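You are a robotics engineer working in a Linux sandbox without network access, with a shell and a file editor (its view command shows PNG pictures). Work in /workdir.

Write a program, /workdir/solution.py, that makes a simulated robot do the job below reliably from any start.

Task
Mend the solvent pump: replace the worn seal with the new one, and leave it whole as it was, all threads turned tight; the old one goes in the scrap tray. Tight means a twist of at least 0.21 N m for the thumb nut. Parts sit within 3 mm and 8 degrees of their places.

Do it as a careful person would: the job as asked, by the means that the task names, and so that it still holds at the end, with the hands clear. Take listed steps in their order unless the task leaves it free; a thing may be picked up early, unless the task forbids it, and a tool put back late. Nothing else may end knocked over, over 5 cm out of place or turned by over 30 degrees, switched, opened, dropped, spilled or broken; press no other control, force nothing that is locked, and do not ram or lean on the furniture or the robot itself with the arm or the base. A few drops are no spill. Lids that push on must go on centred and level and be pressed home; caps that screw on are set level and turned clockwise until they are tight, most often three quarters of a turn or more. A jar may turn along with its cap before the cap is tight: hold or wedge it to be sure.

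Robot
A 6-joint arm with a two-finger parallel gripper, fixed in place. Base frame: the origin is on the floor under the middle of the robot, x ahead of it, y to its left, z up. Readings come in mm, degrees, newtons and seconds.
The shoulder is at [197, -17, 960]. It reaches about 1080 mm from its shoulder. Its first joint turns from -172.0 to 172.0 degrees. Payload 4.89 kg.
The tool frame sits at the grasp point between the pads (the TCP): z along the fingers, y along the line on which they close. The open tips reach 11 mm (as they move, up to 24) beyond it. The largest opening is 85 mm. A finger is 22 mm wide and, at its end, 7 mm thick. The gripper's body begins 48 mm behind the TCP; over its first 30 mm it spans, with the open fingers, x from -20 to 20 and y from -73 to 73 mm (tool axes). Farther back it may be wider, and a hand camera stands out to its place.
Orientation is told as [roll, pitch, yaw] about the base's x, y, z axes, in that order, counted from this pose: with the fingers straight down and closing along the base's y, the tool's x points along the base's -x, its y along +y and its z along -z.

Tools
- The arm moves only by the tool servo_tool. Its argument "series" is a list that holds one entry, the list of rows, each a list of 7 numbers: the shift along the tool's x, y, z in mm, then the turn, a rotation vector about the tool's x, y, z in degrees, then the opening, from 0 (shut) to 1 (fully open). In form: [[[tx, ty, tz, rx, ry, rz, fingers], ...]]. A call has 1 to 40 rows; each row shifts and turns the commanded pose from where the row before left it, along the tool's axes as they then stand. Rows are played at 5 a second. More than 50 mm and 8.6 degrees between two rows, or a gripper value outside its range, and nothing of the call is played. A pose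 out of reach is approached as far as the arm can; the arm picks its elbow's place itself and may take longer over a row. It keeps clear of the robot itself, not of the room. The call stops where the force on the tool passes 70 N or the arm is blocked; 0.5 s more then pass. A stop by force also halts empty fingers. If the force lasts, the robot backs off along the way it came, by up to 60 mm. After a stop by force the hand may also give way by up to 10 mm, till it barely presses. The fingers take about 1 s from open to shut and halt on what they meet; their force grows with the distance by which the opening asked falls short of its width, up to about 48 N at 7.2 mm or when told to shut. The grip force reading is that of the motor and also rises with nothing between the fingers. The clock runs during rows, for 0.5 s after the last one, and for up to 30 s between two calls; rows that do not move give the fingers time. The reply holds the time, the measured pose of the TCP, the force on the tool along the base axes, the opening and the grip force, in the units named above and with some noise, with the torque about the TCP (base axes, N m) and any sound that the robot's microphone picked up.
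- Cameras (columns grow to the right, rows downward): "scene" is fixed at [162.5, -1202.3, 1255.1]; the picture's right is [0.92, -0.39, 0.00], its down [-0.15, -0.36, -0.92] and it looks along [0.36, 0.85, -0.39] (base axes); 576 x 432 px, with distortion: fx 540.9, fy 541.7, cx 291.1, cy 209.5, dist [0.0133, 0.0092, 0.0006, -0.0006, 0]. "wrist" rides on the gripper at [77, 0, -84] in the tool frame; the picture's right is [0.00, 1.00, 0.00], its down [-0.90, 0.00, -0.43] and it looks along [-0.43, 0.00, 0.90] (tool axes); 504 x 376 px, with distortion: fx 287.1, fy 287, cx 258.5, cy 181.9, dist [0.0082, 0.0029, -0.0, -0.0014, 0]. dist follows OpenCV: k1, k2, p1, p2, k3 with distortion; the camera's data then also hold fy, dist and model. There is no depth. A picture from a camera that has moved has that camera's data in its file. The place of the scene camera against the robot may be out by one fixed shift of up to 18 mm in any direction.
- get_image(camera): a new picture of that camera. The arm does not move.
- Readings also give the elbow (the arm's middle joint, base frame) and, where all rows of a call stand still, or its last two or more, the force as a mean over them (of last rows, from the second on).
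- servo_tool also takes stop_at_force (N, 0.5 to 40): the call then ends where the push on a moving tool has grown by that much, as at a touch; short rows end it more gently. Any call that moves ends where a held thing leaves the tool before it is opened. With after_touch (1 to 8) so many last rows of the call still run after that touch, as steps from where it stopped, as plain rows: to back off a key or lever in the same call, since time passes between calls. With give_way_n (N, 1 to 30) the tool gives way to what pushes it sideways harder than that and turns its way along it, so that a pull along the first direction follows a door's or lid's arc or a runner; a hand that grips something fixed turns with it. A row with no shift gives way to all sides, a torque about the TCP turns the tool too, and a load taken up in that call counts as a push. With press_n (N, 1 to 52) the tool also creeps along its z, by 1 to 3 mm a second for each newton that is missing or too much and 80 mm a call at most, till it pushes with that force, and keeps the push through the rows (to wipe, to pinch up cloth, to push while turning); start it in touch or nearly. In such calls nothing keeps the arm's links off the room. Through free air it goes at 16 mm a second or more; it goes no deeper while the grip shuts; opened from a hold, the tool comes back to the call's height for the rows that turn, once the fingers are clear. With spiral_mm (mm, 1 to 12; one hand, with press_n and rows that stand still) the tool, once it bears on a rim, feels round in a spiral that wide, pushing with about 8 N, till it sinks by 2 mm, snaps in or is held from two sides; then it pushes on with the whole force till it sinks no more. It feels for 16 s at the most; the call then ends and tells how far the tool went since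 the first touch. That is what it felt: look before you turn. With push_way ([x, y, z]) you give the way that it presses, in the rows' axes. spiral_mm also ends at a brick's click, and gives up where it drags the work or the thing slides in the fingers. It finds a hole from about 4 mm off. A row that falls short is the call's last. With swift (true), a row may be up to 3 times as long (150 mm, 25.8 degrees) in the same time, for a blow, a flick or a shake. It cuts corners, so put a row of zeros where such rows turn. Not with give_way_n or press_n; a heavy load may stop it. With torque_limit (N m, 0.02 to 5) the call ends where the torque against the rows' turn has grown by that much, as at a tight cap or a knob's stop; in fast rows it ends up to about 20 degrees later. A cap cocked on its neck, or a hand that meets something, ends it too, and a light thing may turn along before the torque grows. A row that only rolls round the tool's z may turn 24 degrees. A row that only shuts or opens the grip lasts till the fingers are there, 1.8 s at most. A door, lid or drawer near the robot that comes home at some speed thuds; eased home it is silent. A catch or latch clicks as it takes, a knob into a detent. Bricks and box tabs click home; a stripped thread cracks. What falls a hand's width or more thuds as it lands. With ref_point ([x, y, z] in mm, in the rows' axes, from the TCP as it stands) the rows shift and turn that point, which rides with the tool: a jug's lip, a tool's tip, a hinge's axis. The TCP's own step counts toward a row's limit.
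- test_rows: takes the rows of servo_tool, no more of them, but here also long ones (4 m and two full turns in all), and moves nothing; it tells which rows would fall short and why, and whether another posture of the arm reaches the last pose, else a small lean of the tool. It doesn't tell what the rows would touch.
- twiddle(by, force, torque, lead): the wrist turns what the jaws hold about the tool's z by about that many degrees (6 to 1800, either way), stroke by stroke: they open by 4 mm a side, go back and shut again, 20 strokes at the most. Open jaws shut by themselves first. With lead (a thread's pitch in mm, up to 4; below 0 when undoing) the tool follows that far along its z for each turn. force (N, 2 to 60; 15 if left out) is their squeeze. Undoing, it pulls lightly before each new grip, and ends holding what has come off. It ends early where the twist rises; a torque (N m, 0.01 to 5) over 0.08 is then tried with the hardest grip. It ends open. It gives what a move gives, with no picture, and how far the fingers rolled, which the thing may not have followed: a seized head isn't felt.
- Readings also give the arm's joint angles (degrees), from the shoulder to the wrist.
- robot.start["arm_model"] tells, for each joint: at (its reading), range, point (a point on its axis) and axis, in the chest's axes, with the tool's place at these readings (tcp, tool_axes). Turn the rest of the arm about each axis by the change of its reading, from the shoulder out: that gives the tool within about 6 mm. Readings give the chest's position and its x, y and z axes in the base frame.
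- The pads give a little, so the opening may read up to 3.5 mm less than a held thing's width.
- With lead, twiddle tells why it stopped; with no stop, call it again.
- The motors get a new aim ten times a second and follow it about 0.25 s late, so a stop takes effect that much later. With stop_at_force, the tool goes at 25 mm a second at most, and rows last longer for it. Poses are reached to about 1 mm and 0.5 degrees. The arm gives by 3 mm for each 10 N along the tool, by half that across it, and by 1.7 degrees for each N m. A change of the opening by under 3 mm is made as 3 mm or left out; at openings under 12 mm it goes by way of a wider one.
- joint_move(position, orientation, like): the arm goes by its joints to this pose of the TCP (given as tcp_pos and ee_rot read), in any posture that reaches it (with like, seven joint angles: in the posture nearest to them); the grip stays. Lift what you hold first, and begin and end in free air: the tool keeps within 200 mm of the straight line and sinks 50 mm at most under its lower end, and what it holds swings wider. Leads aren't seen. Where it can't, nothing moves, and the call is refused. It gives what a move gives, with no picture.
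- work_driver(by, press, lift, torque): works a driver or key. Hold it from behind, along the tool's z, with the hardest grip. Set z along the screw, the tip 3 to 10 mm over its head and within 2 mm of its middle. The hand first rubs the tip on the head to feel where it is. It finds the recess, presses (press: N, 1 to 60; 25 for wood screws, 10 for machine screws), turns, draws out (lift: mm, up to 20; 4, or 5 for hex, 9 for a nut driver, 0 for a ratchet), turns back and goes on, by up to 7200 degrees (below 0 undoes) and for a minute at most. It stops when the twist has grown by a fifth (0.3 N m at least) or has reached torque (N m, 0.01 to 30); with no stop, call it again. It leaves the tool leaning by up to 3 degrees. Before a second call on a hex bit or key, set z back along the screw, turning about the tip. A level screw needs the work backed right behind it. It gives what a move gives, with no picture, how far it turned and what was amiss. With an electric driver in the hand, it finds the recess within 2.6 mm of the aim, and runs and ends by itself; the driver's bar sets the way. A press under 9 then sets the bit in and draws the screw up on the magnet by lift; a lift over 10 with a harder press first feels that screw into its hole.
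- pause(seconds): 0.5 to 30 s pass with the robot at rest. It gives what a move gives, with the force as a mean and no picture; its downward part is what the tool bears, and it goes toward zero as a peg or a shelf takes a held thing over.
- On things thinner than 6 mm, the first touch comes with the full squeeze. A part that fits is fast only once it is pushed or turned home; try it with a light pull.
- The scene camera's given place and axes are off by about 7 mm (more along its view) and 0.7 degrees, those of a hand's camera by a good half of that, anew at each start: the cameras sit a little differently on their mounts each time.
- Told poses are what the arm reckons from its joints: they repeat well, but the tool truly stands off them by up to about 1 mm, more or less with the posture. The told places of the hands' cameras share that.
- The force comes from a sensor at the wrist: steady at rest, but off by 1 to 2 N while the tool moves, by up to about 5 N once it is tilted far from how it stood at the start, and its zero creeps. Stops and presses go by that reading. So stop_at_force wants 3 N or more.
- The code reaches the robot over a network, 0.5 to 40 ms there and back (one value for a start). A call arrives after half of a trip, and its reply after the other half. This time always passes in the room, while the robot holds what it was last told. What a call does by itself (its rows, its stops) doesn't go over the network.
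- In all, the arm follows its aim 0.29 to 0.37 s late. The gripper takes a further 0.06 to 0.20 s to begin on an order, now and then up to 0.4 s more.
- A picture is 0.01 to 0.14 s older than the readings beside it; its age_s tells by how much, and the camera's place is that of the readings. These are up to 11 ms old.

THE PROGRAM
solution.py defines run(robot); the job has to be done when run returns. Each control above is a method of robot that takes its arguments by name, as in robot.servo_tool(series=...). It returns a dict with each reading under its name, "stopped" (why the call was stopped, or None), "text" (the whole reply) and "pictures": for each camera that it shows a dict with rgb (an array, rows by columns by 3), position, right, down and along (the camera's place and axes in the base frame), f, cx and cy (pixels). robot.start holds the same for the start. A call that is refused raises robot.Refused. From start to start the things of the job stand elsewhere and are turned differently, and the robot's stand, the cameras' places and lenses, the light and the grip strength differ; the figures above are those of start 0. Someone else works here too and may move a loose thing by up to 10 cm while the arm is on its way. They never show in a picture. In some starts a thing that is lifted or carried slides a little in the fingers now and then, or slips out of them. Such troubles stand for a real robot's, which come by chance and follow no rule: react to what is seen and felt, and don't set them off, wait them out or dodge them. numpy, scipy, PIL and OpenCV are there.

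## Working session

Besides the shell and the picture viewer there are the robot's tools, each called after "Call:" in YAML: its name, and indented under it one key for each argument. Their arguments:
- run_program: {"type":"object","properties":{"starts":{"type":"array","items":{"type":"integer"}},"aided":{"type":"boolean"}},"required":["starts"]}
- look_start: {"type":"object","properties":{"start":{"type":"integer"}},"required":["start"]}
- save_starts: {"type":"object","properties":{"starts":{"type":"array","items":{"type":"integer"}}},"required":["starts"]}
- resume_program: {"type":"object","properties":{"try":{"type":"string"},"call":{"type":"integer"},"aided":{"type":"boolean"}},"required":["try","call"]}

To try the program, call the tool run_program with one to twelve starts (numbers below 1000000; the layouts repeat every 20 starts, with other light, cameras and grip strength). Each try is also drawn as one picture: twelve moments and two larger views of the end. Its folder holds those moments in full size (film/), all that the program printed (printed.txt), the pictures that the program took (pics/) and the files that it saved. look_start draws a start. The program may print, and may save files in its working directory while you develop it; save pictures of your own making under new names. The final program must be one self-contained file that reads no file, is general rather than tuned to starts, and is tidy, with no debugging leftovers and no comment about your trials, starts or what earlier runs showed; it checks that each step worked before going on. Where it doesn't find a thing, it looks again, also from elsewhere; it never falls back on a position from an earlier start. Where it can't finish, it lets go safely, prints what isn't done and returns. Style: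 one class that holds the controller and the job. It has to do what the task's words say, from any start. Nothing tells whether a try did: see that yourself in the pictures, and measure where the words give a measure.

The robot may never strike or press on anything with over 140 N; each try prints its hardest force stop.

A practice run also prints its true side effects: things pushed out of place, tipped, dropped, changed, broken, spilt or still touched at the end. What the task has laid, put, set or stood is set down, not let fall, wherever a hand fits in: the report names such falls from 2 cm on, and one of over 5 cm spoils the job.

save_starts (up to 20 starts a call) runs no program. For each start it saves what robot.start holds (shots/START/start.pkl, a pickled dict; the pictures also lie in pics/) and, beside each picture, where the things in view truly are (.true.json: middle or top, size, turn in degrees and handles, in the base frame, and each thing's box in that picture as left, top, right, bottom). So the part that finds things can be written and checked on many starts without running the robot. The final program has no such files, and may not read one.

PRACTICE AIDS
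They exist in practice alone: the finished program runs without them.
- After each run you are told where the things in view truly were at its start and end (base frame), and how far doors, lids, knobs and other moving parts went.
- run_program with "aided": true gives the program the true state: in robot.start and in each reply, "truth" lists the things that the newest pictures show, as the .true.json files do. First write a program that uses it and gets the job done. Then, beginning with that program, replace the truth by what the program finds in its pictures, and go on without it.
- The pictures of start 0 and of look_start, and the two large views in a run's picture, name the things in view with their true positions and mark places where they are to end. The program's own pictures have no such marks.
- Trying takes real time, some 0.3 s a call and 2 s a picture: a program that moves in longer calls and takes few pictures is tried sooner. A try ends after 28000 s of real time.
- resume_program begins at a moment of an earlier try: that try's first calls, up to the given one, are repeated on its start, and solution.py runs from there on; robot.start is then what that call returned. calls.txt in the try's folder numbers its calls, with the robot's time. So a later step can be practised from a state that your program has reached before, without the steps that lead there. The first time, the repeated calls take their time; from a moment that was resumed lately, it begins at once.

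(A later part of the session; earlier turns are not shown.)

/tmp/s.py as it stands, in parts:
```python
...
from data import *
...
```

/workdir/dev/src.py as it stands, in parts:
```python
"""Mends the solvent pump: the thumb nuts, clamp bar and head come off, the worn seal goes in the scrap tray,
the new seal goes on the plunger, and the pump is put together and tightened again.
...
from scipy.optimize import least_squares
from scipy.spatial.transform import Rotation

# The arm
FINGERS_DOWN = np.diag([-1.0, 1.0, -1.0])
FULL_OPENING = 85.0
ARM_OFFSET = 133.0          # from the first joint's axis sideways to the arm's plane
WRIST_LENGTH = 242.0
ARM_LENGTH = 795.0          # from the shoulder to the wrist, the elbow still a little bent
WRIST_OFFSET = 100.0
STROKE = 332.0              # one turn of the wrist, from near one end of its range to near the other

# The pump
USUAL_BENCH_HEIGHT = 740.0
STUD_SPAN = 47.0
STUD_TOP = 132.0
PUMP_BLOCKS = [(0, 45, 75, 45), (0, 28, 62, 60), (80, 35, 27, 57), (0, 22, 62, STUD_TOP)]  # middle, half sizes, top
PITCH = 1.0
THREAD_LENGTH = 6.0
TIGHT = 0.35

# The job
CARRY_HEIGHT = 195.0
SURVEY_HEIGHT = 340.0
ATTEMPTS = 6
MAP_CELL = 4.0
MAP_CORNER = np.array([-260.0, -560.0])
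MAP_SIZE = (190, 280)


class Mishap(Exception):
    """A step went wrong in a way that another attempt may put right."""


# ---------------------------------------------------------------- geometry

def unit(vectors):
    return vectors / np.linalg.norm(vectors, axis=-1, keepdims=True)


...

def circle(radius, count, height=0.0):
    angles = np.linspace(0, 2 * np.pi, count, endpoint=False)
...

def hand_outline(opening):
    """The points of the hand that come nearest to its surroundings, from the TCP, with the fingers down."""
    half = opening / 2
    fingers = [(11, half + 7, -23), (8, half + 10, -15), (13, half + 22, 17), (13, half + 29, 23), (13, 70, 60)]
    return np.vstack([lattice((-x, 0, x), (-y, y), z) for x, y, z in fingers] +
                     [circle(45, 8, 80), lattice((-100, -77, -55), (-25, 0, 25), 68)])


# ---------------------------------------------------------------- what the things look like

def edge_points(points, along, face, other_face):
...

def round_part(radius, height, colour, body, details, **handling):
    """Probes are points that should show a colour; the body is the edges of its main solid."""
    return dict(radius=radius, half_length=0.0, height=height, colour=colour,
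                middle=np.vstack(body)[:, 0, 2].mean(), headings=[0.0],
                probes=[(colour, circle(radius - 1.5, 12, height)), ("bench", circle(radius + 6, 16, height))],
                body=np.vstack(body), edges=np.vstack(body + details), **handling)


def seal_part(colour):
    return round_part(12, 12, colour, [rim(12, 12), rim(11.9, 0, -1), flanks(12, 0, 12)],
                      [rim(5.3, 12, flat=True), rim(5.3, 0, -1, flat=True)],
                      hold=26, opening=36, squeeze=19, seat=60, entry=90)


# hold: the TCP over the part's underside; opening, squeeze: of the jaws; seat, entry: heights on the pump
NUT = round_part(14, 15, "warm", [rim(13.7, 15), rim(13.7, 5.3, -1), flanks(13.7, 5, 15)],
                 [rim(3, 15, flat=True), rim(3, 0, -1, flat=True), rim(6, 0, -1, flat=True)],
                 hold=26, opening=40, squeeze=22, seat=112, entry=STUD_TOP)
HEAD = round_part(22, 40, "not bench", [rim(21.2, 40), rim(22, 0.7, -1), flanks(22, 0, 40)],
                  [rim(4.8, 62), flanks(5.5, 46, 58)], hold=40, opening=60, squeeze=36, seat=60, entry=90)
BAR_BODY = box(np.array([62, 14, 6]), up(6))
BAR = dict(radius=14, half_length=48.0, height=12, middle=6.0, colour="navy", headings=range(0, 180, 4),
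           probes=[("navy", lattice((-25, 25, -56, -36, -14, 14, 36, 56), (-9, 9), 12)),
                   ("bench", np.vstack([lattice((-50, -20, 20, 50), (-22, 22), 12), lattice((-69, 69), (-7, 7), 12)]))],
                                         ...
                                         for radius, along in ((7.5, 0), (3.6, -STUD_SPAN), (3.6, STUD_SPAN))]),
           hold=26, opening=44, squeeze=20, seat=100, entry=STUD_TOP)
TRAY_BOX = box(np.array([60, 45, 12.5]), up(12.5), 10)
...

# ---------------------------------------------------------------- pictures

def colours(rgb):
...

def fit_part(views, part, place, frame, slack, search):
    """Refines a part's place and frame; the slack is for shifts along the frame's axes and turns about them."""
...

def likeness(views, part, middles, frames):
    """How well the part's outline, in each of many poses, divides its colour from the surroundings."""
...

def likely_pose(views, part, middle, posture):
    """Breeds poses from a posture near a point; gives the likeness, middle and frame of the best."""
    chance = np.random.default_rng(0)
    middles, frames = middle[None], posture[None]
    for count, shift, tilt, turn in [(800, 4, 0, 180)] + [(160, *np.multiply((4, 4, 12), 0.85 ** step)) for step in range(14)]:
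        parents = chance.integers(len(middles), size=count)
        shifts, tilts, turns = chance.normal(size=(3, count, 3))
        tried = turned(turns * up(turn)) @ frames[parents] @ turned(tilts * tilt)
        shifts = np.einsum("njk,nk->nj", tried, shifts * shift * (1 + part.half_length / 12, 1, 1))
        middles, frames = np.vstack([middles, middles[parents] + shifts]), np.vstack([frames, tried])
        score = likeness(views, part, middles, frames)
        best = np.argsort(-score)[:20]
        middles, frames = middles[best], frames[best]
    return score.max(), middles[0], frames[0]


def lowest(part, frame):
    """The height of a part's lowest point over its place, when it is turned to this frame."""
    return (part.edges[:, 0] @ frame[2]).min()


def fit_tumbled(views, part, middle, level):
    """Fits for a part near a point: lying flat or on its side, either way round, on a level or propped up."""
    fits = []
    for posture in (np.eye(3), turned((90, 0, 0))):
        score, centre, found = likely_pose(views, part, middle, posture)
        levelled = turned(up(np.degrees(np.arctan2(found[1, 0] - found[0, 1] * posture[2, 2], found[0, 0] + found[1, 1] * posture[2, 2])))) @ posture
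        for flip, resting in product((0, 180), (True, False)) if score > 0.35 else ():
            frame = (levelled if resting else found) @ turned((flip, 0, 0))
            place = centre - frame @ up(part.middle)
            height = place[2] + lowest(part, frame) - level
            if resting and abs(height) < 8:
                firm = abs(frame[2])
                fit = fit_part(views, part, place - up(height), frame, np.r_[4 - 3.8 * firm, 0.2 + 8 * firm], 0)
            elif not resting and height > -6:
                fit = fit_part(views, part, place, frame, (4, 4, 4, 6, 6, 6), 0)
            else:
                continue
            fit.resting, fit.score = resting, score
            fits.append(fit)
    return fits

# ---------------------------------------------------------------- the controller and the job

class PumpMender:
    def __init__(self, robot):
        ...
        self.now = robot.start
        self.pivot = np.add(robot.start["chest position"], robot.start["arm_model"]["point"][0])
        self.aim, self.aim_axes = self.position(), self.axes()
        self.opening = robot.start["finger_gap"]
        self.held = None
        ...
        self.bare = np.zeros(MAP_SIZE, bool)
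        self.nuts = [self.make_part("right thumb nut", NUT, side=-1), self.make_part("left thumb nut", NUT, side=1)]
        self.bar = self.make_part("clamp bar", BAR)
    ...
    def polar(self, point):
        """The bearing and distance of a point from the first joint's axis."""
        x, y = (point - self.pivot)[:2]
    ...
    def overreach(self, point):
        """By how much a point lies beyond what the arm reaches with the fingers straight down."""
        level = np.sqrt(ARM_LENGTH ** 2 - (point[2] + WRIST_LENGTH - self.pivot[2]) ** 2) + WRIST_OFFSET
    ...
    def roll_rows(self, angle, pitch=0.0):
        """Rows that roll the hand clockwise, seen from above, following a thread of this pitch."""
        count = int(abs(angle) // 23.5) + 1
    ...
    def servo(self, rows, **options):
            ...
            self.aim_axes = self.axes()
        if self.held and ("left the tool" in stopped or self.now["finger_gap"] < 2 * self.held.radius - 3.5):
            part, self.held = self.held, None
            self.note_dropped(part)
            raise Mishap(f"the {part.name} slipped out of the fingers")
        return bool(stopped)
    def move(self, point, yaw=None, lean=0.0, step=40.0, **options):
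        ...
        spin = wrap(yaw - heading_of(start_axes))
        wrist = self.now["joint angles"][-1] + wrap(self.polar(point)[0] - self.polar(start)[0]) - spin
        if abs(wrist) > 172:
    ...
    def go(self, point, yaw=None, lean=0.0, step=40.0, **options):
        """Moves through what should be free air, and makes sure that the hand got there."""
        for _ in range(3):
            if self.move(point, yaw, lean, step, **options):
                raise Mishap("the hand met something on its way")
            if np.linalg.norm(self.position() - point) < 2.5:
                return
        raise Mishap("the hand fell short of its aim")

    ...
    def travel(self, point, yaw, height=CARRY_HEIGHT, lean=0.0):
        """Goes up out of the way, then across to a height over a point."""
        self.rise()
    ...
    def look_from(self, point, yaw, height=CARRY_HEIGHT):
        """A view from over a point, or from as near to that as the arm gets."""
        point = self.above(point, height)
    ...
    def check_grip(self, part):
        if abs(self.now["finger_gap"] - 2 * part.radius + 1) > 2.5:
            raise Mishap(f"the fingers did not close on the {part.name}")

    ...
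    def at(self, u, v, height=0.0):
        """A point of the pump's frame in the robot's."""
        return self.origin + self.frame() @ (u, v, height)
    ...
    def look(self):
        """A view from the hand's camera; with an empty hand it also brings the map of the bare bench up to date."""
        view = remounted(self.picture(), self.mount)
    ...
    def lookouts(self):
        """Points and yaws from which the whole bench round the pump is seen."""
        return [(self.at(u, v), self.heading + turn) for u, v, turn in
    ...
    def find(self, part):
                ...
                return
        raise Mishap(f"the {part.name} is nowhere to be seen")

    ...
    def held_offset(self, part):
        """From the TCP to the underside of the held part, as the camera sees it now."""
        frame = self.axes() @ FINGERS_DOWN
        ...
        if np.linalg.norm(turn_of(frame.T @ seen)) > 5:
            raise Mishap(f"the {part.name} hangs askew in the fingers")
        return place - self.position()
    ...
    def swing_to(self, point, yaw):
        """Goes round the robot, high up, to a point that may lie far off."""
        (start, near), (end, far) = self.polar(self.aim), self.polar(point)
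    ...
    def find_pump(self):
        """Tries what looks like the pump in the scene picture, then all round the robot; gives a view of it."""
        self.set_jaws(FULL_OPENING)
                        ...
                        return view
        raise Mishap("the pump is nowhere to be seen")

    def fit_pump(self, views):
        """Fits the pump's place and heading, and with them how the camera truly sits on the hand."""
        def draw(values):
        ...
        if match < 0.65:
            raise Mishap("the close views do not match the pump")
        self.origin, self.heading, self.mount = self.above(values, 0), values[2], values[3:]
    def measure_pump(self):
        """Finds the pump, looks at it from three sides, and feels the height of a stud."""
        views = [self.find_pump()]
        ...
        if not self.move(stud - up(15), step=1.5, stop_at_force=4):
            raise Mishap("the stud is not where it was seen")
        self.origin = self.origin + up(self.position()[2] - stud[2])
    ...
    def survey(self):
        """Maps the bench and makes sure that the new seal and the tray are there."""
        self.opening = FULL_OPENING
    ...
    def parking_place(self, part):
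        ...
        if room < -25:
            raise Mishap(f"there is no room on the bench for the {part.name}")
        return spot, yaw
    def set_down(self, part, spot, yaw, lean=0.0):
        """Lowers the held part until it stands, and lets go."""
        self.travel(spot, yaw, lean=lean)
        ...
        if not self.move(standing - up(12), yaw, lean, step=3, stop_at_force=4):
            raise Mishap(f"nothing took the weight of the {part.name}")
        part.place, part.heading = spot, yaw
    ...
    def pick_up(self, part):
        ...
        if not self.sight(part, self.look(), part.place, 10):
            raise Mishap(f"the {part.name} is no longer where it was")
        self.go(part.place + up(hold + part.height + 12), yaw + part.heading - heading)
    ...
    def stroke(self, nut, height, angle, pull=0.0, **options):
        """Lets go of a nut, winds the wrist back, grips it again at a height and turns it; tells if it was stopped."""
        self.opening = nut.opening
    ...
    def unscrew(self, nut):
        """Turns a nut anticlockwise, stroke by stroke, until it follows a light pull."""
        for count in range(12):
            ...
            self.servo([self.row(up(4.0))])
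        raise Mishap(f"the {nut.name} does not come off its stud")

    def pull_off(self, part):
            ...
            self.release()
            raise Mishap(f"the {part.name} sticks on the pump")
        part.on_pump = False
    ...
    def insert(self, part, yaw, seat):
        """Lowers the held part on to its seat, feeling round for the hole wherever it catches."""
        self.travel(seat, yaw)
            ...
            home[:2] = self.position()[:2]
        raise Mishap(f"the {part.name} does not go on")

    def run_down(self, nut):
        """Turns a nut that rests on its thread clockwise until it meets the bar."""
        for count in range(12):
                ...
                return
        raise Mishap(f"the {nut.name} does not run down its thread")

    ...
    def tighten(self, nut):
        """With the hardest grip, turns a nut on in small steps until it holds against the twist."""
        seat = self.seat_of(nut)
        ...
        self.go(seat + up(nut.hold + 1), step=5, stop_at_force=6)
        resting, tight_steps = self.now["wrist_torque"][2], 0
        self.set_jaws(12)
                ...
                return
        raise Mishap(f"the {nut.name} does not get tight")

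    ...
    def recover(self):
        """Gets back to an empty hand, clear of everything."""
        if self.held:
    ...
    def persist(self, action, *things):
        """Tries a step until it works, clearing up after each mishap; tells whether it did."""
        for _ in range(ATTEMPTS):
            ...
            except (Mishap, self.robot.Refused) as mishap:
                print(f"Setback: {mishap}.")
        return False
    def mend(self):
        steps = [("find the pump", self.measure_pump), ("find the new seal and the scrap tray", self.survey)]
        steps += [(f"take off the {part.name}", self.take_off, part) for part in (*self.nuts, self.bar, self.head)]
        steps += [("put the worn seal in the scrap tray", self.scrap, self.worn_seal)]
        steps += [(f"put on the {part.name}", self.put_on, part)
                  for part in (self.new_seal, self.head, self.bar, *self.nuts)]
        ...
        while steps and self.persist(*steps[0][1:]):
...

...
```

```bash
cd /workdir && cat > dev/crops.py <<'E'
import sys; sys.path.insert(0,'/workdir/dev')
from data import *; from src import *
from PIL import ImageDraw
def crops(items,cols=6,half=24,scale=6,out='/tmp/a.png'):
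    """items: (view, point, label, overlays)"""
    S=2*half*scale; M=Image.new('RGB',(S*cols,S*((len(items)+cols-1)//cols)))
    for k,(rgb,view,p,label,*ov) in enumerate(items):
        x,y=project(view,np.array(p,float)).round().astype(int)
        im=Image.fromarray(rgb).crop((x-half,y-half,x+half,y+half)).resize((S,S),Image.BICUBIC); d=ImageDraw.Draw(im)
        for px,col in ov:
            for a,b in (px-[x-half-.5,y-half-.5])*scale: d.ellipse((a-1,b-1,a+1,b+1),fill=col)
        d.text((2,2),label,fill=(255,255,0)); M.paste(im,(S*(k%cols),S*(k//cols)))
    M.save(out)
E
python - <<'E'
import sys; sys.path.insert(0,'/workdir/dev')
from drops import *; from crops import *
it=[]
for D in drops('014'):
    if (D['name']=='new seal') or ('nut' in D['name'] and D['t']['tilt']>0 and D['run'][-2:] in('41','42','46','47')):
        for n in D['near']:
            m,v,M=job_at(D['run'],n); it.append((shot(D['run'],n)['rgb'],v,D['t']['centre'],f"{D['run'][-2:]} {D['name']} t{D['t']['tilt']}"))
crops(it,6,22,5)
E
```

```text
(no output)
```

View /tmp/a.png

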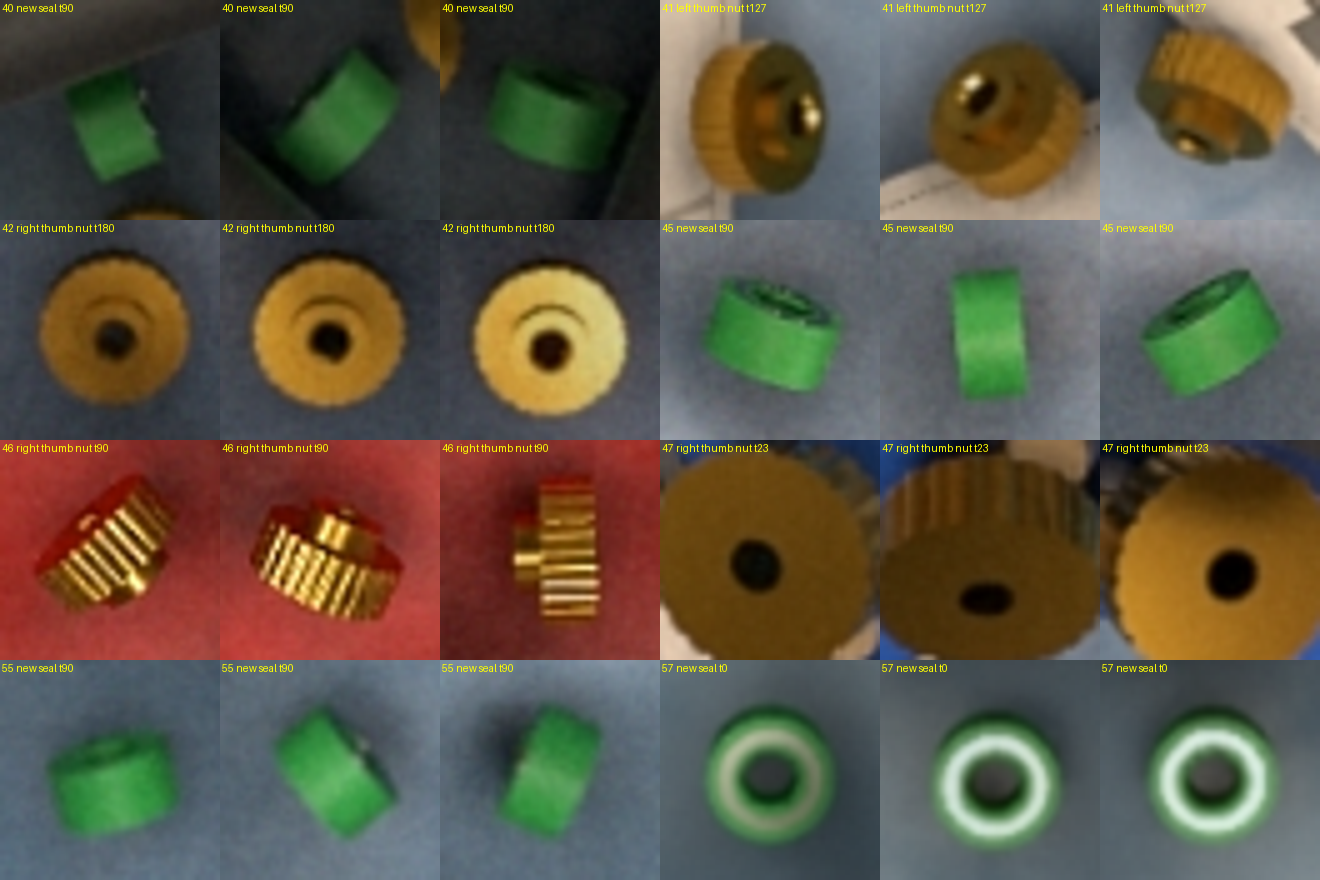

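```bash
cd /workdir && python - <<'E'
import json,glob,numpy as np
for i in range(20):
    T={}
    for f in glob.glob(f'shots/{i}/pics/*.true.json')+glob.glob(f'shots/{i}/*.true.json'):
        d=json.load(open(f)); d=d if isinstance(d,list) else d.get('things',d)
        for t in d: T.setdefault(t['name'],t)
    if i==0: print(json.dumps(T)[:1800])
    h=T['pump head']; c=np.array(h['centre'][:2]); a=np.radians(h['yaw']+90); R=np.array([[np.cos(a),-np.sin(a)],[np.sin(a),np.cos(a)]])
    print(i,c,{k:(tuple(((np.array(t['centre'][:2])-c)@R).round().astype(int).tolist()),round(t['yaw']-h['yaw'])) for k,t in T.items() if k not in('pump head','thumb nut','clamp bar','worn seal')})
E
```

```text
{"new seal": {"name": "new seal", "centre": [492.0, -202.0, 746.0], "size": [24.0, 23.0, 12.0], "yaw": -154.0, "tilt": 0, "foot_top_z": [740.0, 752.0], "box": [428, 288, 441, 297]}, "pump head": {"name": "pump head", "centre": [515.0, -400.0, 831.0], "size": [44.0, 44.0, 62.0], "yaw": -90.0, "tilt": 0, "foot_top_z": [800.0, 862.0], "box": [326, 318, 356, 361]}, "clamp bar": {"name": "clamp bar", "centre": [515.0, -400.0, 846.0], "size": [124.0, 28.0, 12.0], "yaw": -90.0, "tilt": 0, "foot_top_z": [840.0, 852.0], "box": [308, 341, 384, 359]}, "thumb nut": {"name": "thumb nut", "centre": [515.0, -353.0, 860.0], "size": [28.0, 28.0, 15.0], "yaw": -90.0, "tilt": 0, "foot_top_z": [852.0, 867.0], "box": [366, 350, 386, 368]}, "scrap": {"name": "scrap", "top": [624.0, -678.0, 744.0], "size": [114.0, 84.0], "yaw": -101.0}}Traceback (most recent call last):
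  File "<stdin>", line 9, in <module>
KeyError: 'centre'
```

```bash
cd /workdir && python dev/show.py 3 0.9 014_start44:139 014_start44:141 014_start44:143 014_start44:116 014_start52:116 014_start41:100
```

```text
(no output)
```

View /tmp/a.png

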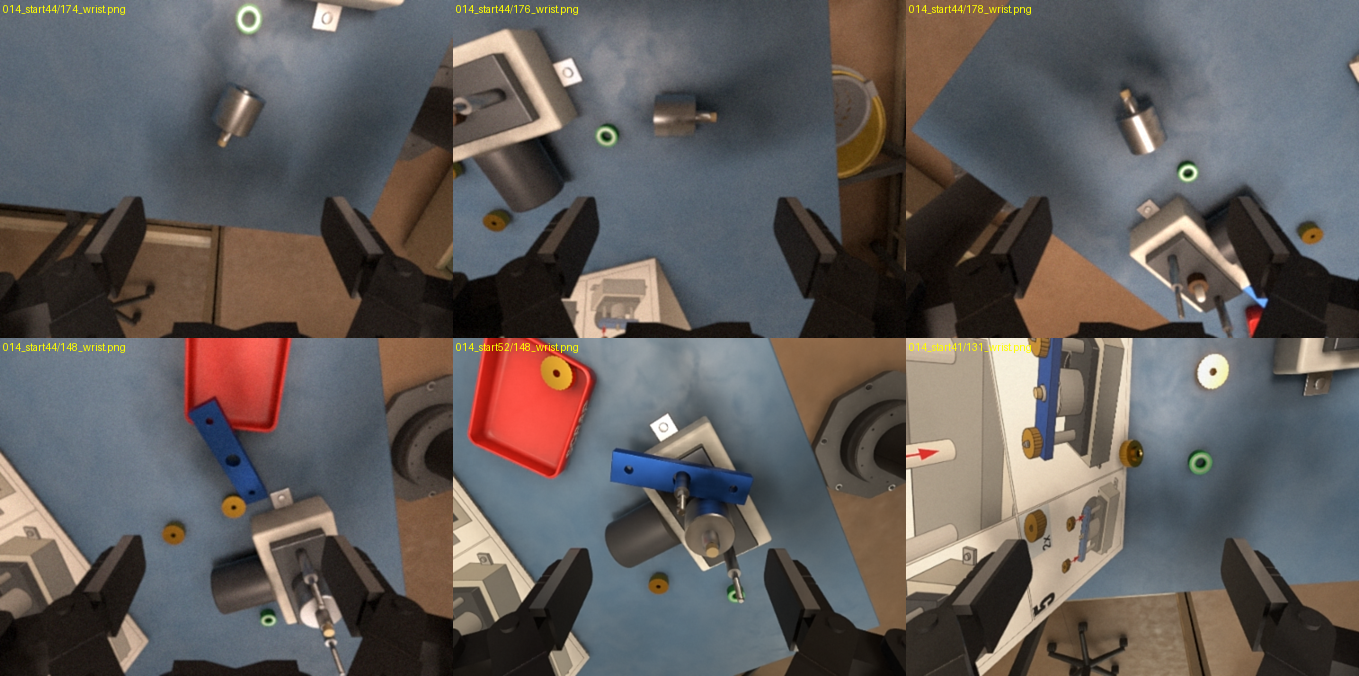

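```bash
cd /workdir && cp dev/src.py dev/src_v3a.py && python - <<'E'
s=open('dev/src.py').read()
def rep(a,b,n=1):
    global s
    assert s.count(a)>=1,a
    s=s.replace(a,b) if n==0 else s.replace(a,b,n)
def between(a,b,new):
    global s
    i=s.index(a); j=s.index(b,i); s=s[:i]+new+s[j:]

rep("from scipy.spatial.transform","from scipy.spatial import KDTree\nfrom scipy.spatial.transform")
between("# The arm\n","class Mishap",'''# The arm
FINGERS_DOWN = np.diag([-1.0, 1.0, -1.0])
FULL_OPENING = 85.0
JAW_PLAY = 14.0             # how much wider than a part the jaws open for it
FINGER_REACH = 23.5         # from the TCP to the tips of fingers that hold a part
FINGER_WIDTH = 22.0
ARM_OFFSET = 133.0          # from the first joint's axis sideways to the arm's plane
ARM_LENGTH = 795.0          # from the shoulder to the forearm's end, the elbow still a little bent
WRIST_OFFSET = 100.0
WRIST_LENGTH = 242.0
STROKE = 332.0              # one turn of the wrist, from near one end of its range to near the other
LEANS = (0, -15, 15, -30, 35, -45)      # of the hand; a positive one lowers the camera's side

# The pump
USUAL_BENCH_HEIGHT = 740.0
STUD_SPAN = 47.0
STUD_TOP = 132.0
PITCH = 1.0
THREAD_LENGTH = 6.0
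TIGHT = 0.35
# Base, plate, motor, plunger and studs as blocks: the middle and half size along the first two axes, and the top
PUMP_BLOCKS = [(0, 0, 45, 75, 45), (0, 0, 28, 62, 60), (80, 0, 35, 27, 57), (0, 0, 5, 5, 86),
               (0, -STUD_SPAN, 4, 4, STUD_TOP), (0, STUD_SPAN, 4, 4, STUD_TOP)]

# The job
CARRY_HEIGHT = 195.0
SURVEY_HEIGHT = 340.0
LEAFLET_DEPTH = 190.0       # from this far behind the pump on, the leaflet may stand
LEAFLET_HEIGHT = 290.0
ATTEMPTS = 6
MAP_CELL = 4.0
MAP_CORNER = np.array([-260.0, -560.0])
MAP_SIZE = (190, 280)


''')
rep('''def circle(radius''','''def hand_frame(yaw, lean=0.0):
    """The fingers close along its second axis, and its third runs back along them."""
    return turned(up(yaw)) @ turned((0, -lean, 0))


def tilt_of(frame):
    return np.degrees(np.arccos(np.clip(frame[2, 2], -1, 1)))


def circle(radius''')
between("def hand_outline","# ---------------------------------------------------------------- what the",'''def hand_outline(opening):
    """The points of the hand that come nearest to its surroundings, from the TCP and in the hand's frame."""
    half = opening / 2
    sections = [(11, half + 7, -FINGER_REACH), (8, half + 10, -15), (8, half + 10, 0), (13, half + 22, 17),
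                (13, half + 29, 23), (20, 10, 48), (20, 30, 48), (13, 70, 60)]
    return np.vstack([lattice((-x, 0, x), (-y, y), z) for x, y, z in sections] +
                     [circle(45, 8, 80), lattice((-100, -77, -55), (-25, 0, 25), 68)])


''')
between("def round_part","BAR_BODY =",'''def round_part(radius, height, colour, body, details, **handling):
    """Probes are points that should show a colour; the body is the edges of the main solid."""
    return dict(radius=radius, half_length=0.0, height=height, colour=colour,
                middle=np.vstack(body)[:, 0, 2].mean(), headings=[0.0],
                probes=[(colour, circle(radius - 1.5, 12, height)), ("bench", circle(radius + 6, 16, height))],
                body=np.vstack(body), edges=np.vstack(body + details), **handling)


def seal_part(colour, spring_radii):
    return round_part(12, 12, colour, [rim(12, 12), rim(11.9, 0, -1), flanks(12, 0, 12)],
                      [rim(5.3, 0, -1, flat=True)] + [rim(radius, 12, flat=True) for radius in (5.3, *spring_radii)],
                      sided=bool(spring_radii), hold=26, squeeze=5, seat=60, entry=90)


# sided: it matters which way up it is; hold: the TCP over its underside; squeeze: how far the jaws are told to close
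# beyond its width; seat, entry: the heights at which it sits on the pump and begins to go on
WORN_SEAL, NEW_SEAL = seal_part("warm", ()), seal_part("green", (7.3, 9.9))
NUT = round_part(14, 15, "warm", [rim(13.7, 15), rim(13.7, 5.3, -1), flanks(13.7, 5, 15)],
                 [rim(3, 15, flat=True), rim(3, 0, -1, flat=True), rim(6, 0, -1, flat=True)],
                 sided=True, hold=26, squeeze=6, seat=112, entry=STUD_TOP)
HEAD = round_part(22, 40, "not bench", [rim(21.2, 40), rim(22, 0.7, -1), flanks(22, 0, 40)],
                  [rim(4.8, 62), flanks(5.5, 46, 58)], sided=True, hold=40, squeeze=8, seat=60, entry=90)
''')
rep("hold=26, opening=44, squeeze=20, seat=100","sided=False, hold=26, squeeze=8, seat=100")

between("def fit_part","def likeness",'''def fit_part(views, part, place, frame, slack, search=0, axes=np.eye(3)):
    """Refines a part's place and frame; the slack is for shifts along the given axes and for turns about them."""
    edges = [showing(part.edges, (view.eye - place) @ frame) for view in views]

    def pose(values):
        return place + axes @ values[:3], turned(axes @ values[3:]) @ frame

    def draw(values):
        return [drawn(view, shown, *pose(values)) for view, shown in zip(views, edges)]

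    match, values = fit_edges(draw, np.zeros(6), np.array(slack), search)
    return SimpleNamespace(match=match, edges=sum(map(len, edges)), place=pose(values)[0], frame=pose(values)[1])


def outline_of(part, pose):
    """The points on a part's edges, where it has the place and frame of a pose."""
    return pose.place + part.edges[:, 0] @ pose.frame.T


def middle_of(part, pose):
    return pose.place + pose.frame @ up(part.middle)


''')
between("def likely_pose","# ---------------------------------------------------------------- the controller",'''def likely_pose(views, part, middle, posture):
    """Breeds poses from a posture near a point; gives the likeness, middle and frame of the best."""
    chance = np.random.default_rng(0)
    middles, frames = middle[None], posture[None]
    spread = np.array([part.radius + part.half_length, part.radius, part.radius]) / 3
    for count, shift, tilt, turn in [(1000, 1, 0, 180)] + [(160, *np.multiply((1, 4, 12), 0.85 ** n)) for n in range(14)]:
        parents = chance.integers(len(middles), size=count)
        shifts, tilts, turns = chance.normal(size=(3, count, 3))
        tried = turned(turns * up(turn)) @ frames[parents] @ turned(tilts * tilt)
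        middles = np.vstack([middles, middles[parents] + np.einsum("njk,nk->nj", tried, shifts * shift * spread)])
        frames = np.vstack([frames, tried])
        score = likeness(views, part, middles, frames)
        best = np.argsort(-score)[:20]
        middles, frames = middles[best], frames[best]
    return score.max(), middles[0], frames[0]


def levelled(part, frame):
    """The nearest frame in which the part can lie still: on a flat face or on its side."""
    upward = frame[2]
    steady = unit(upward * ((0, 0, 1) if abs(upward[2]) > 0.7 else (not part.half_length, 1, 0)))
    axis = np.cross(steady, upward) + 1e-9
    return frame @ turned(unit(axis) * np.degrees(np.arcsin(np.linalg.norm(axis))))


def fit_tumbled(views, part, middle, level):
    """Fits for a part near a point: flat or on its side, either way round, resting on a level or propped up."""
    fits = []
    for posture in (np.eye(3), turned((90, 0, 0))):
        score, centre, found = likely_pose(views, part, middle, posture)
        for flip, resting in product((0, 180) if part.sided else (0,), (True, False)):
            frame = (levelled(part, found) if resting else found) @ turned((flip, 0, 0))
            place = centre - frame @ up(part.middle)
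            height = place[2] + (part.edges[:, 0] @ frame[2]).min() - level
            if score > 0.35 and -8 < height < (8 if resting else np.inf):
                fit = fit_part(views, part, place - up(height * resting), frame, LYING if resting else PROPPED)
                fit.resting, fit.likeness = resting, score
                fits.append(fit)
    return fits


''')
rep('''# ---------------------------------------------------------------- pictures
''','''# How a part is free to shift and turn
LYING = (8, 8, 0.1, 0.1, 0.1, 6)
PROPPED = (4, 4, 4, 6, 6, 6)
HELD = (8, 0.3, 4, 0.1, 6, 0.1)
SEATED = (0.5, 0.5, 4, 1, 1, 1)


# ---------------------------------------------------------------- pictures
''')
i=s.index("class PumpMender")
open('dev/head.py','w').write(s[:i])
E
cat > dev/body.py <<'E'
class PumpMender:
    def __init__(self, robot):
        self.robot = robot
        self.now = robot.start
        self.pivot = np.add(robot.start["chest position"], robot.start["arm_model"]["point"][0])
        self.aim, self.aim_axes, self.lean = self.position(), self.axes(), 0.0
        self.opening = robot.start["finger_gap"]
        self.held = None
        self.mount = np.zeros(6)
        self.origin = up(USUAL_BENCH_HEIGHT)
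        self.heading = 0.0
        self.bare = np.zeros(MAP_SIZE, bool)
        self.nuts = [self.make_part("right thumb nut", NUT, side=-1), self.make_part("left thumb nut", NUT, side=1)]
        self.bar = self.make_part("clamp bar", BAR)
        self.head = self.make_part("pump head", HEAD)
        self.worn_seal = self.make_part("worn seal", WORN_SEAL)
        self.new_seal = self.make_part("new seal", NEW_SEAL, on_pump=False)
        self.tray = self.make_part("scrap tray", TRAY, on_pump=False)
        self.parts = [*self.nuts, self.bar, self.head, self.worn_seal, self.new_seal]

    @staticmethod
    def make_part(name, kind, side=0, on_pump=True):
        """A tumbled part is one that may not stand upright on the bench."""
        return SimpleNamespace(name=name, side=side, on_pump=on_pump, tumbled=False, place=None, frame=np.eye(3),
                               **kind)

    # ------------------------------------------------------------ the arm's reach

    def polar(self, point):
        """The bearing and distance of a point from the first joint's axis."""
        x, y = (point - self.pivot)[:2]
        return np.degrees(np.arctan2(y, x)), np.hypot(x, y)

    def arm_bearing(self, point):
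        """The bearing of the arm when its wrist is over a point."""
        bearing, distance = self.polar(point)
        return bearing - np.degrees(np.arcsin(min(1.0, ARM_OFFSET / distance)))

    def wrist_angle(self, point, yaw):
        """The last joint's angle for a yaw of the hand over a point, and so also the yaw for such an angle."""
        return wrap(self.arm_bearing(point) - yaw)

    def overreach(self, point):
        """By how much a point lies beyond what the arm reaches with the fingers straight down."""
        level = np.sqrt(ARM_LENGTH ** 2 - (point[2] + WRIST_LENGTH - self.pivot[2]) ** 2) + WRIST_OFFSET
        return self.polar(point)[1] - np.hypot(level, ARM_OFFSET)

    def suits_arm(self, point, yaw, lean):
        """Whether the arm can take a pose, with its wrist clear of the pump and of the leaflet."""
        if abs(self.wrist_angle(point, yaw)) > 165 - abs(lean):
            return False
        if not lean:
            return True
        back = hand_frame(yaw, lean)[:, 2]
        outer = point + WRIST_LENGTH * back
        side = hand_frame(self.arm_bearing(outer))[:, 1]
        inner = outer - WRIST_OFFSET * unit(np.cross(side, back))
        joints = np.array([(point + outer) / 2, outer, inner, inner - ARM_OFFSET * side])
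        return (280 < self.polar(joints[-1])[1] < ARM_LENGTH - 60 and self.pump_clearance(joints).min() > 70
                and self.local(joints)[:, 0].max() < LEAFLET_DEPTH - 20)

    # ------------------------------------------------------------ moving

    def position(self):
        return np.array(self.now["tcp_pos"], float)

    def axes(self):
        return Rotation.from_euler("xyz", self.now["ee_rot"], degrees=True).as_matrix() @ FINGERS_DOWN

    def row(self, shift=(0, 0, 0), turn=(0, 0, 0)):
        return [*map(float, shift), *map(float, turn), min(1.0, self.opening / FULL_OPENING)]

    def roll_rows(self, angle, pitch=0.0):
        """Rows that roll the hand clockwise, seen from above, following a thread of this pitch."""
        count = int(abs(angle) // 23.5) + 1
        return [self.row(up(pitch * angle / 360 / count), up(angle / count))] * count

    def servo(self, rows, **options):
        """Plays rows and keeps track of the commanded pose and of the held part; tells whether it was stopped."""
        self.now = self.robot.servo_tool(series=[rows], **options)
        stopped = self.now["stopped"] or ""
        for row in rows:
            self.aim, self.aim_axes = self.aim + self.aim_axes @ row[:3], self.aim_axes @ turned(row[3:6])
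        give = 0.0 if stopped or "press_n" in options else 0.6 + np.abs(self.now["force"]) * (0.15, 0.15, 0.3)
        self.aim = self.position() + np.clip(self.aim - self.position(), -give, give)
        if stopped or np.linalg.norm(turn_of(self.aim_axes.T @ self.axes())) > 0.8:
            self.aim_axes = self.axes()
        if self.held and ("left the tool" in stopped or self.now["finger_gap"] < self.held.gap - 3):
            part, self.held = self.held.part, None
            part.on_pump, part.tumbled, part.place = False, True, self.above(self.position(), 0)
            raise Mishap(f"the {part.name} slipped out of the fingers")
        return bool(stopped)

    def move(self, point, yaw=None, step=40.0, **options):
        """Goes straight to a point, turning and leaning the hand on the way; tells whether something stopped it."""
        start, start_axes = self.aim, self.aim_axes
        yaw = heading_of(start_axes) if yaw is None else yaw
        spin = wrap(yaw - heading_of(start_axes))
        wrist = self.now["joint angles"][-1] + wrap(self.polar(point)[0] - self.polar(start)[0]) - spin
        if abs(wrist) > 172:
            spin += 360 * round((wrist - self.wrist_angle(point, yaw)) / 360)
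        tilt = turn_of(start_axes.T @ turned(up(-spin)) @ hand_frame(yaw, self.lean) @ FINGERS_DOWN)
        count = int(max(np.linalg.norm(point - start) / step, (abs(spin) + np.linalg.norm(tilt)) / 8)) + 1
        poses = [(start + share * (point - start), turned(up(share * spin)) @ start_axes @ turned(share * tilt))
                 for share in np.linspace(0, 1, count + 1)]
        rows = [self.row((there - here) @ axes, turn_of(axes.T @ next_axes))
                for (here, axes), (there, next_axes) in zip(poses, poses[1:])] + [self.row()]
        return any(self.servo(rows[first:first + 40], **options) for first in range(0, len(rows), 40))

    def go(self, point, yaw=None, step=40.0, **options):
        """Moves through what should be free air, and makes sure that the hand got there."""
        for _ in range(3):
            if self.move(point, yaw, step, **options):
                raise Mishap("the hand met something on its way")
            if np.linalg.norm(self.position() - point) < 2.5:
                return
        raise Mishap("the hand fell short of its aim")

    def above(self, point, height=CARRY_HEIGHT):
        return np.array([point[0], point[1], self.origin[2] + height])

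    def rise(self):
        """Goes straight up to the carrying height; a part is drawn off the pump gently, and let go if it sticks."""
        if self.held and self.pump_clearance(self.above(self.aim, 0)) < 0:
            part = self.held.part
            clear = self.above(self.aim, (STUD_TOP if part.tumbled else part.entry) + part.hold + 6)
            if self.aim[2] < clear[2] - 3 and self.move(clear, step=4, stop_at_force=20):
                part.tumbled = True
                self.release()
                raise Mishap(f"the {part.name} sticks on the pump")
        if self.aim[2] < self.origin[2] + CARRY_HEIGHT - 3:
            self.go(self.above(self.aim), step=20 if self.held else 40)

    def travel(self, point, yaw, height=CARRY_HEIGHT, lean=0.0):
        """Goes up out of the way, then across to a height over a point."""
        self.rise()
        step = 25 if self.held else 40
        if self.lean:
            self.lean = 0.0
            self.go(self.within_reach(self.aim), step=step)
        point = self.above(point, height)
        self.go(self.within_reach(point), yaw, step)
        if lean:
            self.lean = lean
            self.go(point, yaw, step)

    def within_reach(self, point):
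        return point - hand_frame(self.polar(point)[0]) @ (max(0.0, self.overreach(point)), 0, 0)

    def set_jaws(self, opening):
        self.opening = opening
        self.servo([self.row()])

    def check_grip(self, part, width):
        if abs(self.now["finger_gap"] - width + 0.5) > 2.5:
            raise Mishap(f"the fingers did not close on the {part.name}")

    def grip(self, part, width):
        """Closes the jaws on a part and notes its pose in the hand's frame."""
        self.set_jaws(width - part.squeeze)
        self.check_grip(part, width)
        hand = self.axes() @ FINGERS_DOWN
        self.held = SimpleNamespace(part=part, gap=self.now["finger_gap"],
                                    place=(part.place - self.position()) @ hand, frame=hand.T @ part.frame)
        part.on_pump = False

    def release(self):
        held, self.held = self.held, None
        self.set_jaws(held.gap + JAW_PLAY)

    # ------------------------------------------------------------ the pump's frame and the room round it

    def frame(self):
        return hand_frame(self.heading)

    def at(self, u, v, height=0.0):
        """A point of the pump's frame in the robot's."""
        return self.origin + self.frame() @ (u, v, height)

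    def local(self, points):
        return (points - self.origin) @ self.frame()

    def seat_of(self, part):
        return self.at(0, part.side * STUD_SPAN, part.seat)

    def yaw_on_pump(self, part):
        """The hand's yaw for a part on the pump: except at the nuts, the fingers close across the clamp bar."""
        across = min((self.heading - 90, self.heading + 90), key=lambda yaw: abs(self.wrist_angle(self.origin, yaw)))
        return self.heading if part.side else across

    def note_seated(self, part):
        part.place, part.frame = self.seat_of(part), hand_frame(self.yaw_on_pump(part))
        part.on_pump, part.tumbled = True, False

    def blocks(self):
        return PUMP_BLOCKS + [(0, part.side * STUD_SPAN, part.radius, part.radius + part.half_length,
                               part.seat + part.edges[:, 0, 2].max()) for part in self.parts if part.on_pump]

    def pump_clearance(self, points):
        u, v, height = np.moveaxis(self.local(points), -1, 0)
        return np.min([np.max([abs(u - at_u) - half_u, abs(v - at_v) - half_v, height - top], axis=0)
                       for at_u, at_v, half_u, half_v, top in self.blocks()], axis=0)

    def map_cells(self):
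        cells = np.moveaxis(np.indices(MAP_SIZE), 0, -1) * MAP_CELL + MAP_CORNER
        return self.origin + cells @ self.frame()[:, :2].T

    def update_map(self, view):
        shown = np.zeros(view.rgb.shape[:2], np.float32)
        shown[2:int(view.lens[1, 2] + 0.07 * view.lens[1, 1]), 2:-2] = 1    # the fingers hide what lies lower down
        for u, v, half_u, half_v, top in self.blocks():
            corners = np.vstack([lattice((u - half_u - 4, u + half_u + 4), (v - half_v - 4, v + half_v + 4), height)
                                 for height in (0, top)])
            outline = project(view, self.origin + corners @ self.frame().T)
            cv2.fillConvexPoly(shown, cv2.convexHull(outline.astype(np.int32)), 0)
        cells = self.map_cells()
        pixels = project(view, cells)
        seen = sample(shown, pixels) > 0.9
        self.bare[seen] = sample(cv2.medianBlur(view.colours["bench"], 5), pixels)[seen] > 0.4

    def others(self, part):
        """Points on the edges of all known things but this part."""
        return np.vstack([outline_of(thing, thing) for thing in (*self.parts, self.tray) if thing is not part])

    def clearance(self, points, part):
        """How far points are from the pump and from all else on the bench but a part, taken as a steep heap."""
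        cells, own, others = self.map_cells(), outline_of(part, part), self.others(part)
        others = others[self.local(others)[:, 2] < 45]
        bare = self.bare | (self.pump_clearance(cells) < 20)
        bare |= KDTree(own[:, :2]).query(cells[..., :2])[0] < 0.6 * min(np.ptp(own[:, 2]), 45) + 8
        bare &= KDTree(others[:, :2]).query(cells[..., :2], distance_upper_bound=4)[0] > 3
        distance = MAP_CELL * (distance_transform_edt(bare) - distance_transform_edt(~bare))
        local = self.local(points)
        heap = sample(distance, (local[..., 1::-1] - MAP_CORNER[::-1]) / MAP_CELL, -100.0) + 0.4 * local[..., 2]
        return np.minimum(heap, self.pump_clearance(points))

    # ------------------------------------------------------------ looking

    def picture(self, camera="wrist"):
        return make_view(self.robot.get_image(camera=camera)["pictures"][camera])

    def look(self):
        """A view from the hand's camera; with an empty hand it also brings the map of the bare bench up to date."""
        view = remounted(self.picture(), self.mount)
        if not self.held:
            self.update_map(view)
        return view

    def look_from(self, point, yaw, height=CARRY_HEIGHT):
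        """A view from over a point, or from as near to that as the arm gets."""
        self.rise()
        if not self.held:
            self.opening = FULL_OPENING
        if self.local(point - hand_frame(yaw)[:, 0] * [[0], [80]])[:, 0].max() > LEAFLET_DEPTH:
            height = max(height, LEAFLET_HEIGHT)
        self.travel(point, yaw, height)
        return self.look()

    def lookouts(self):
        """Points and yaws from which the whole bench round the pump is seen."""
        return [(self.at(u, v), self.heading + turn) for u, v, turn in
                ((0, 0, 0), (130, 160, 0), (110, -160, 0), (60, 260, 90), (40, -260, -90), (30, 0, 90), (30, 0, -90))]

    def sight(self, thing, view, around, reach):
        """Looks in a view for a thing that stands on the bench; notes its pose and tells whether it is there."""
        found = []
        for score, place, heading in candidates(view, thing.probes, thing.headings, self.above(around, 0), reach, 15):
            if score > 0.3 and self.pump_clearance(place) > 5:
                fit = fit_part([view], thing, place, hand_frame(heading), LYING, 5)
                if fit.match > 0.5:
                    found.append((score * fit.match - np.linalg.norm((place - around)[:2]) / 1000, fit))
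        if not found:
            return False
        fit = max(found, key=lambda item: item[0])[1]
        thing.place = fit.place
        if thing.half_length:
            thing.frame = hand_frame(heading_of(fit.frame) + 180 * (fit.frame[:, 0] @ thing.frame[:, 0] < 0))
        return True

    def find(self, thing):
        """Looks for a standing thing where it was last seen, and then all over the bench."""
        if thing.place is not None:
            for height, turn in ((CARRY_HEIGHT, 0), (CARRY_HEIGHT + 70, -90)):
                if self.sight(thing, self.look_from(thing.place, self.heading + turn, height), thing.place, 130):
                    return
        for point, yaw in self.lookouts():
            if self.sight(thing, self.look_from(point, yaw, SURVEY_HEIGHT), self.origin, 520):
                return
        thing.tumbled = thing.place is not None
        raise Mishap(f"the {thing.name} is nowhere to be seen")

    def best_fit(self, part, around, reach, height):
        """Looks at a point from three sides; gives the best pose for a tumbled part within reach of it, if any."""
        yaws = [self.wrist_angle(around, wrist) for wrist in np.copysign(115, self.now["joint angles"][-1]) * np.r_[1, 0, -1]]
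        views = [self.look_from(around - 60 * hand_frame(yaw)[:, 0], yaw, height) for yaw in yaws]
        steps = np.arange(-reach, reach + 1, 5)
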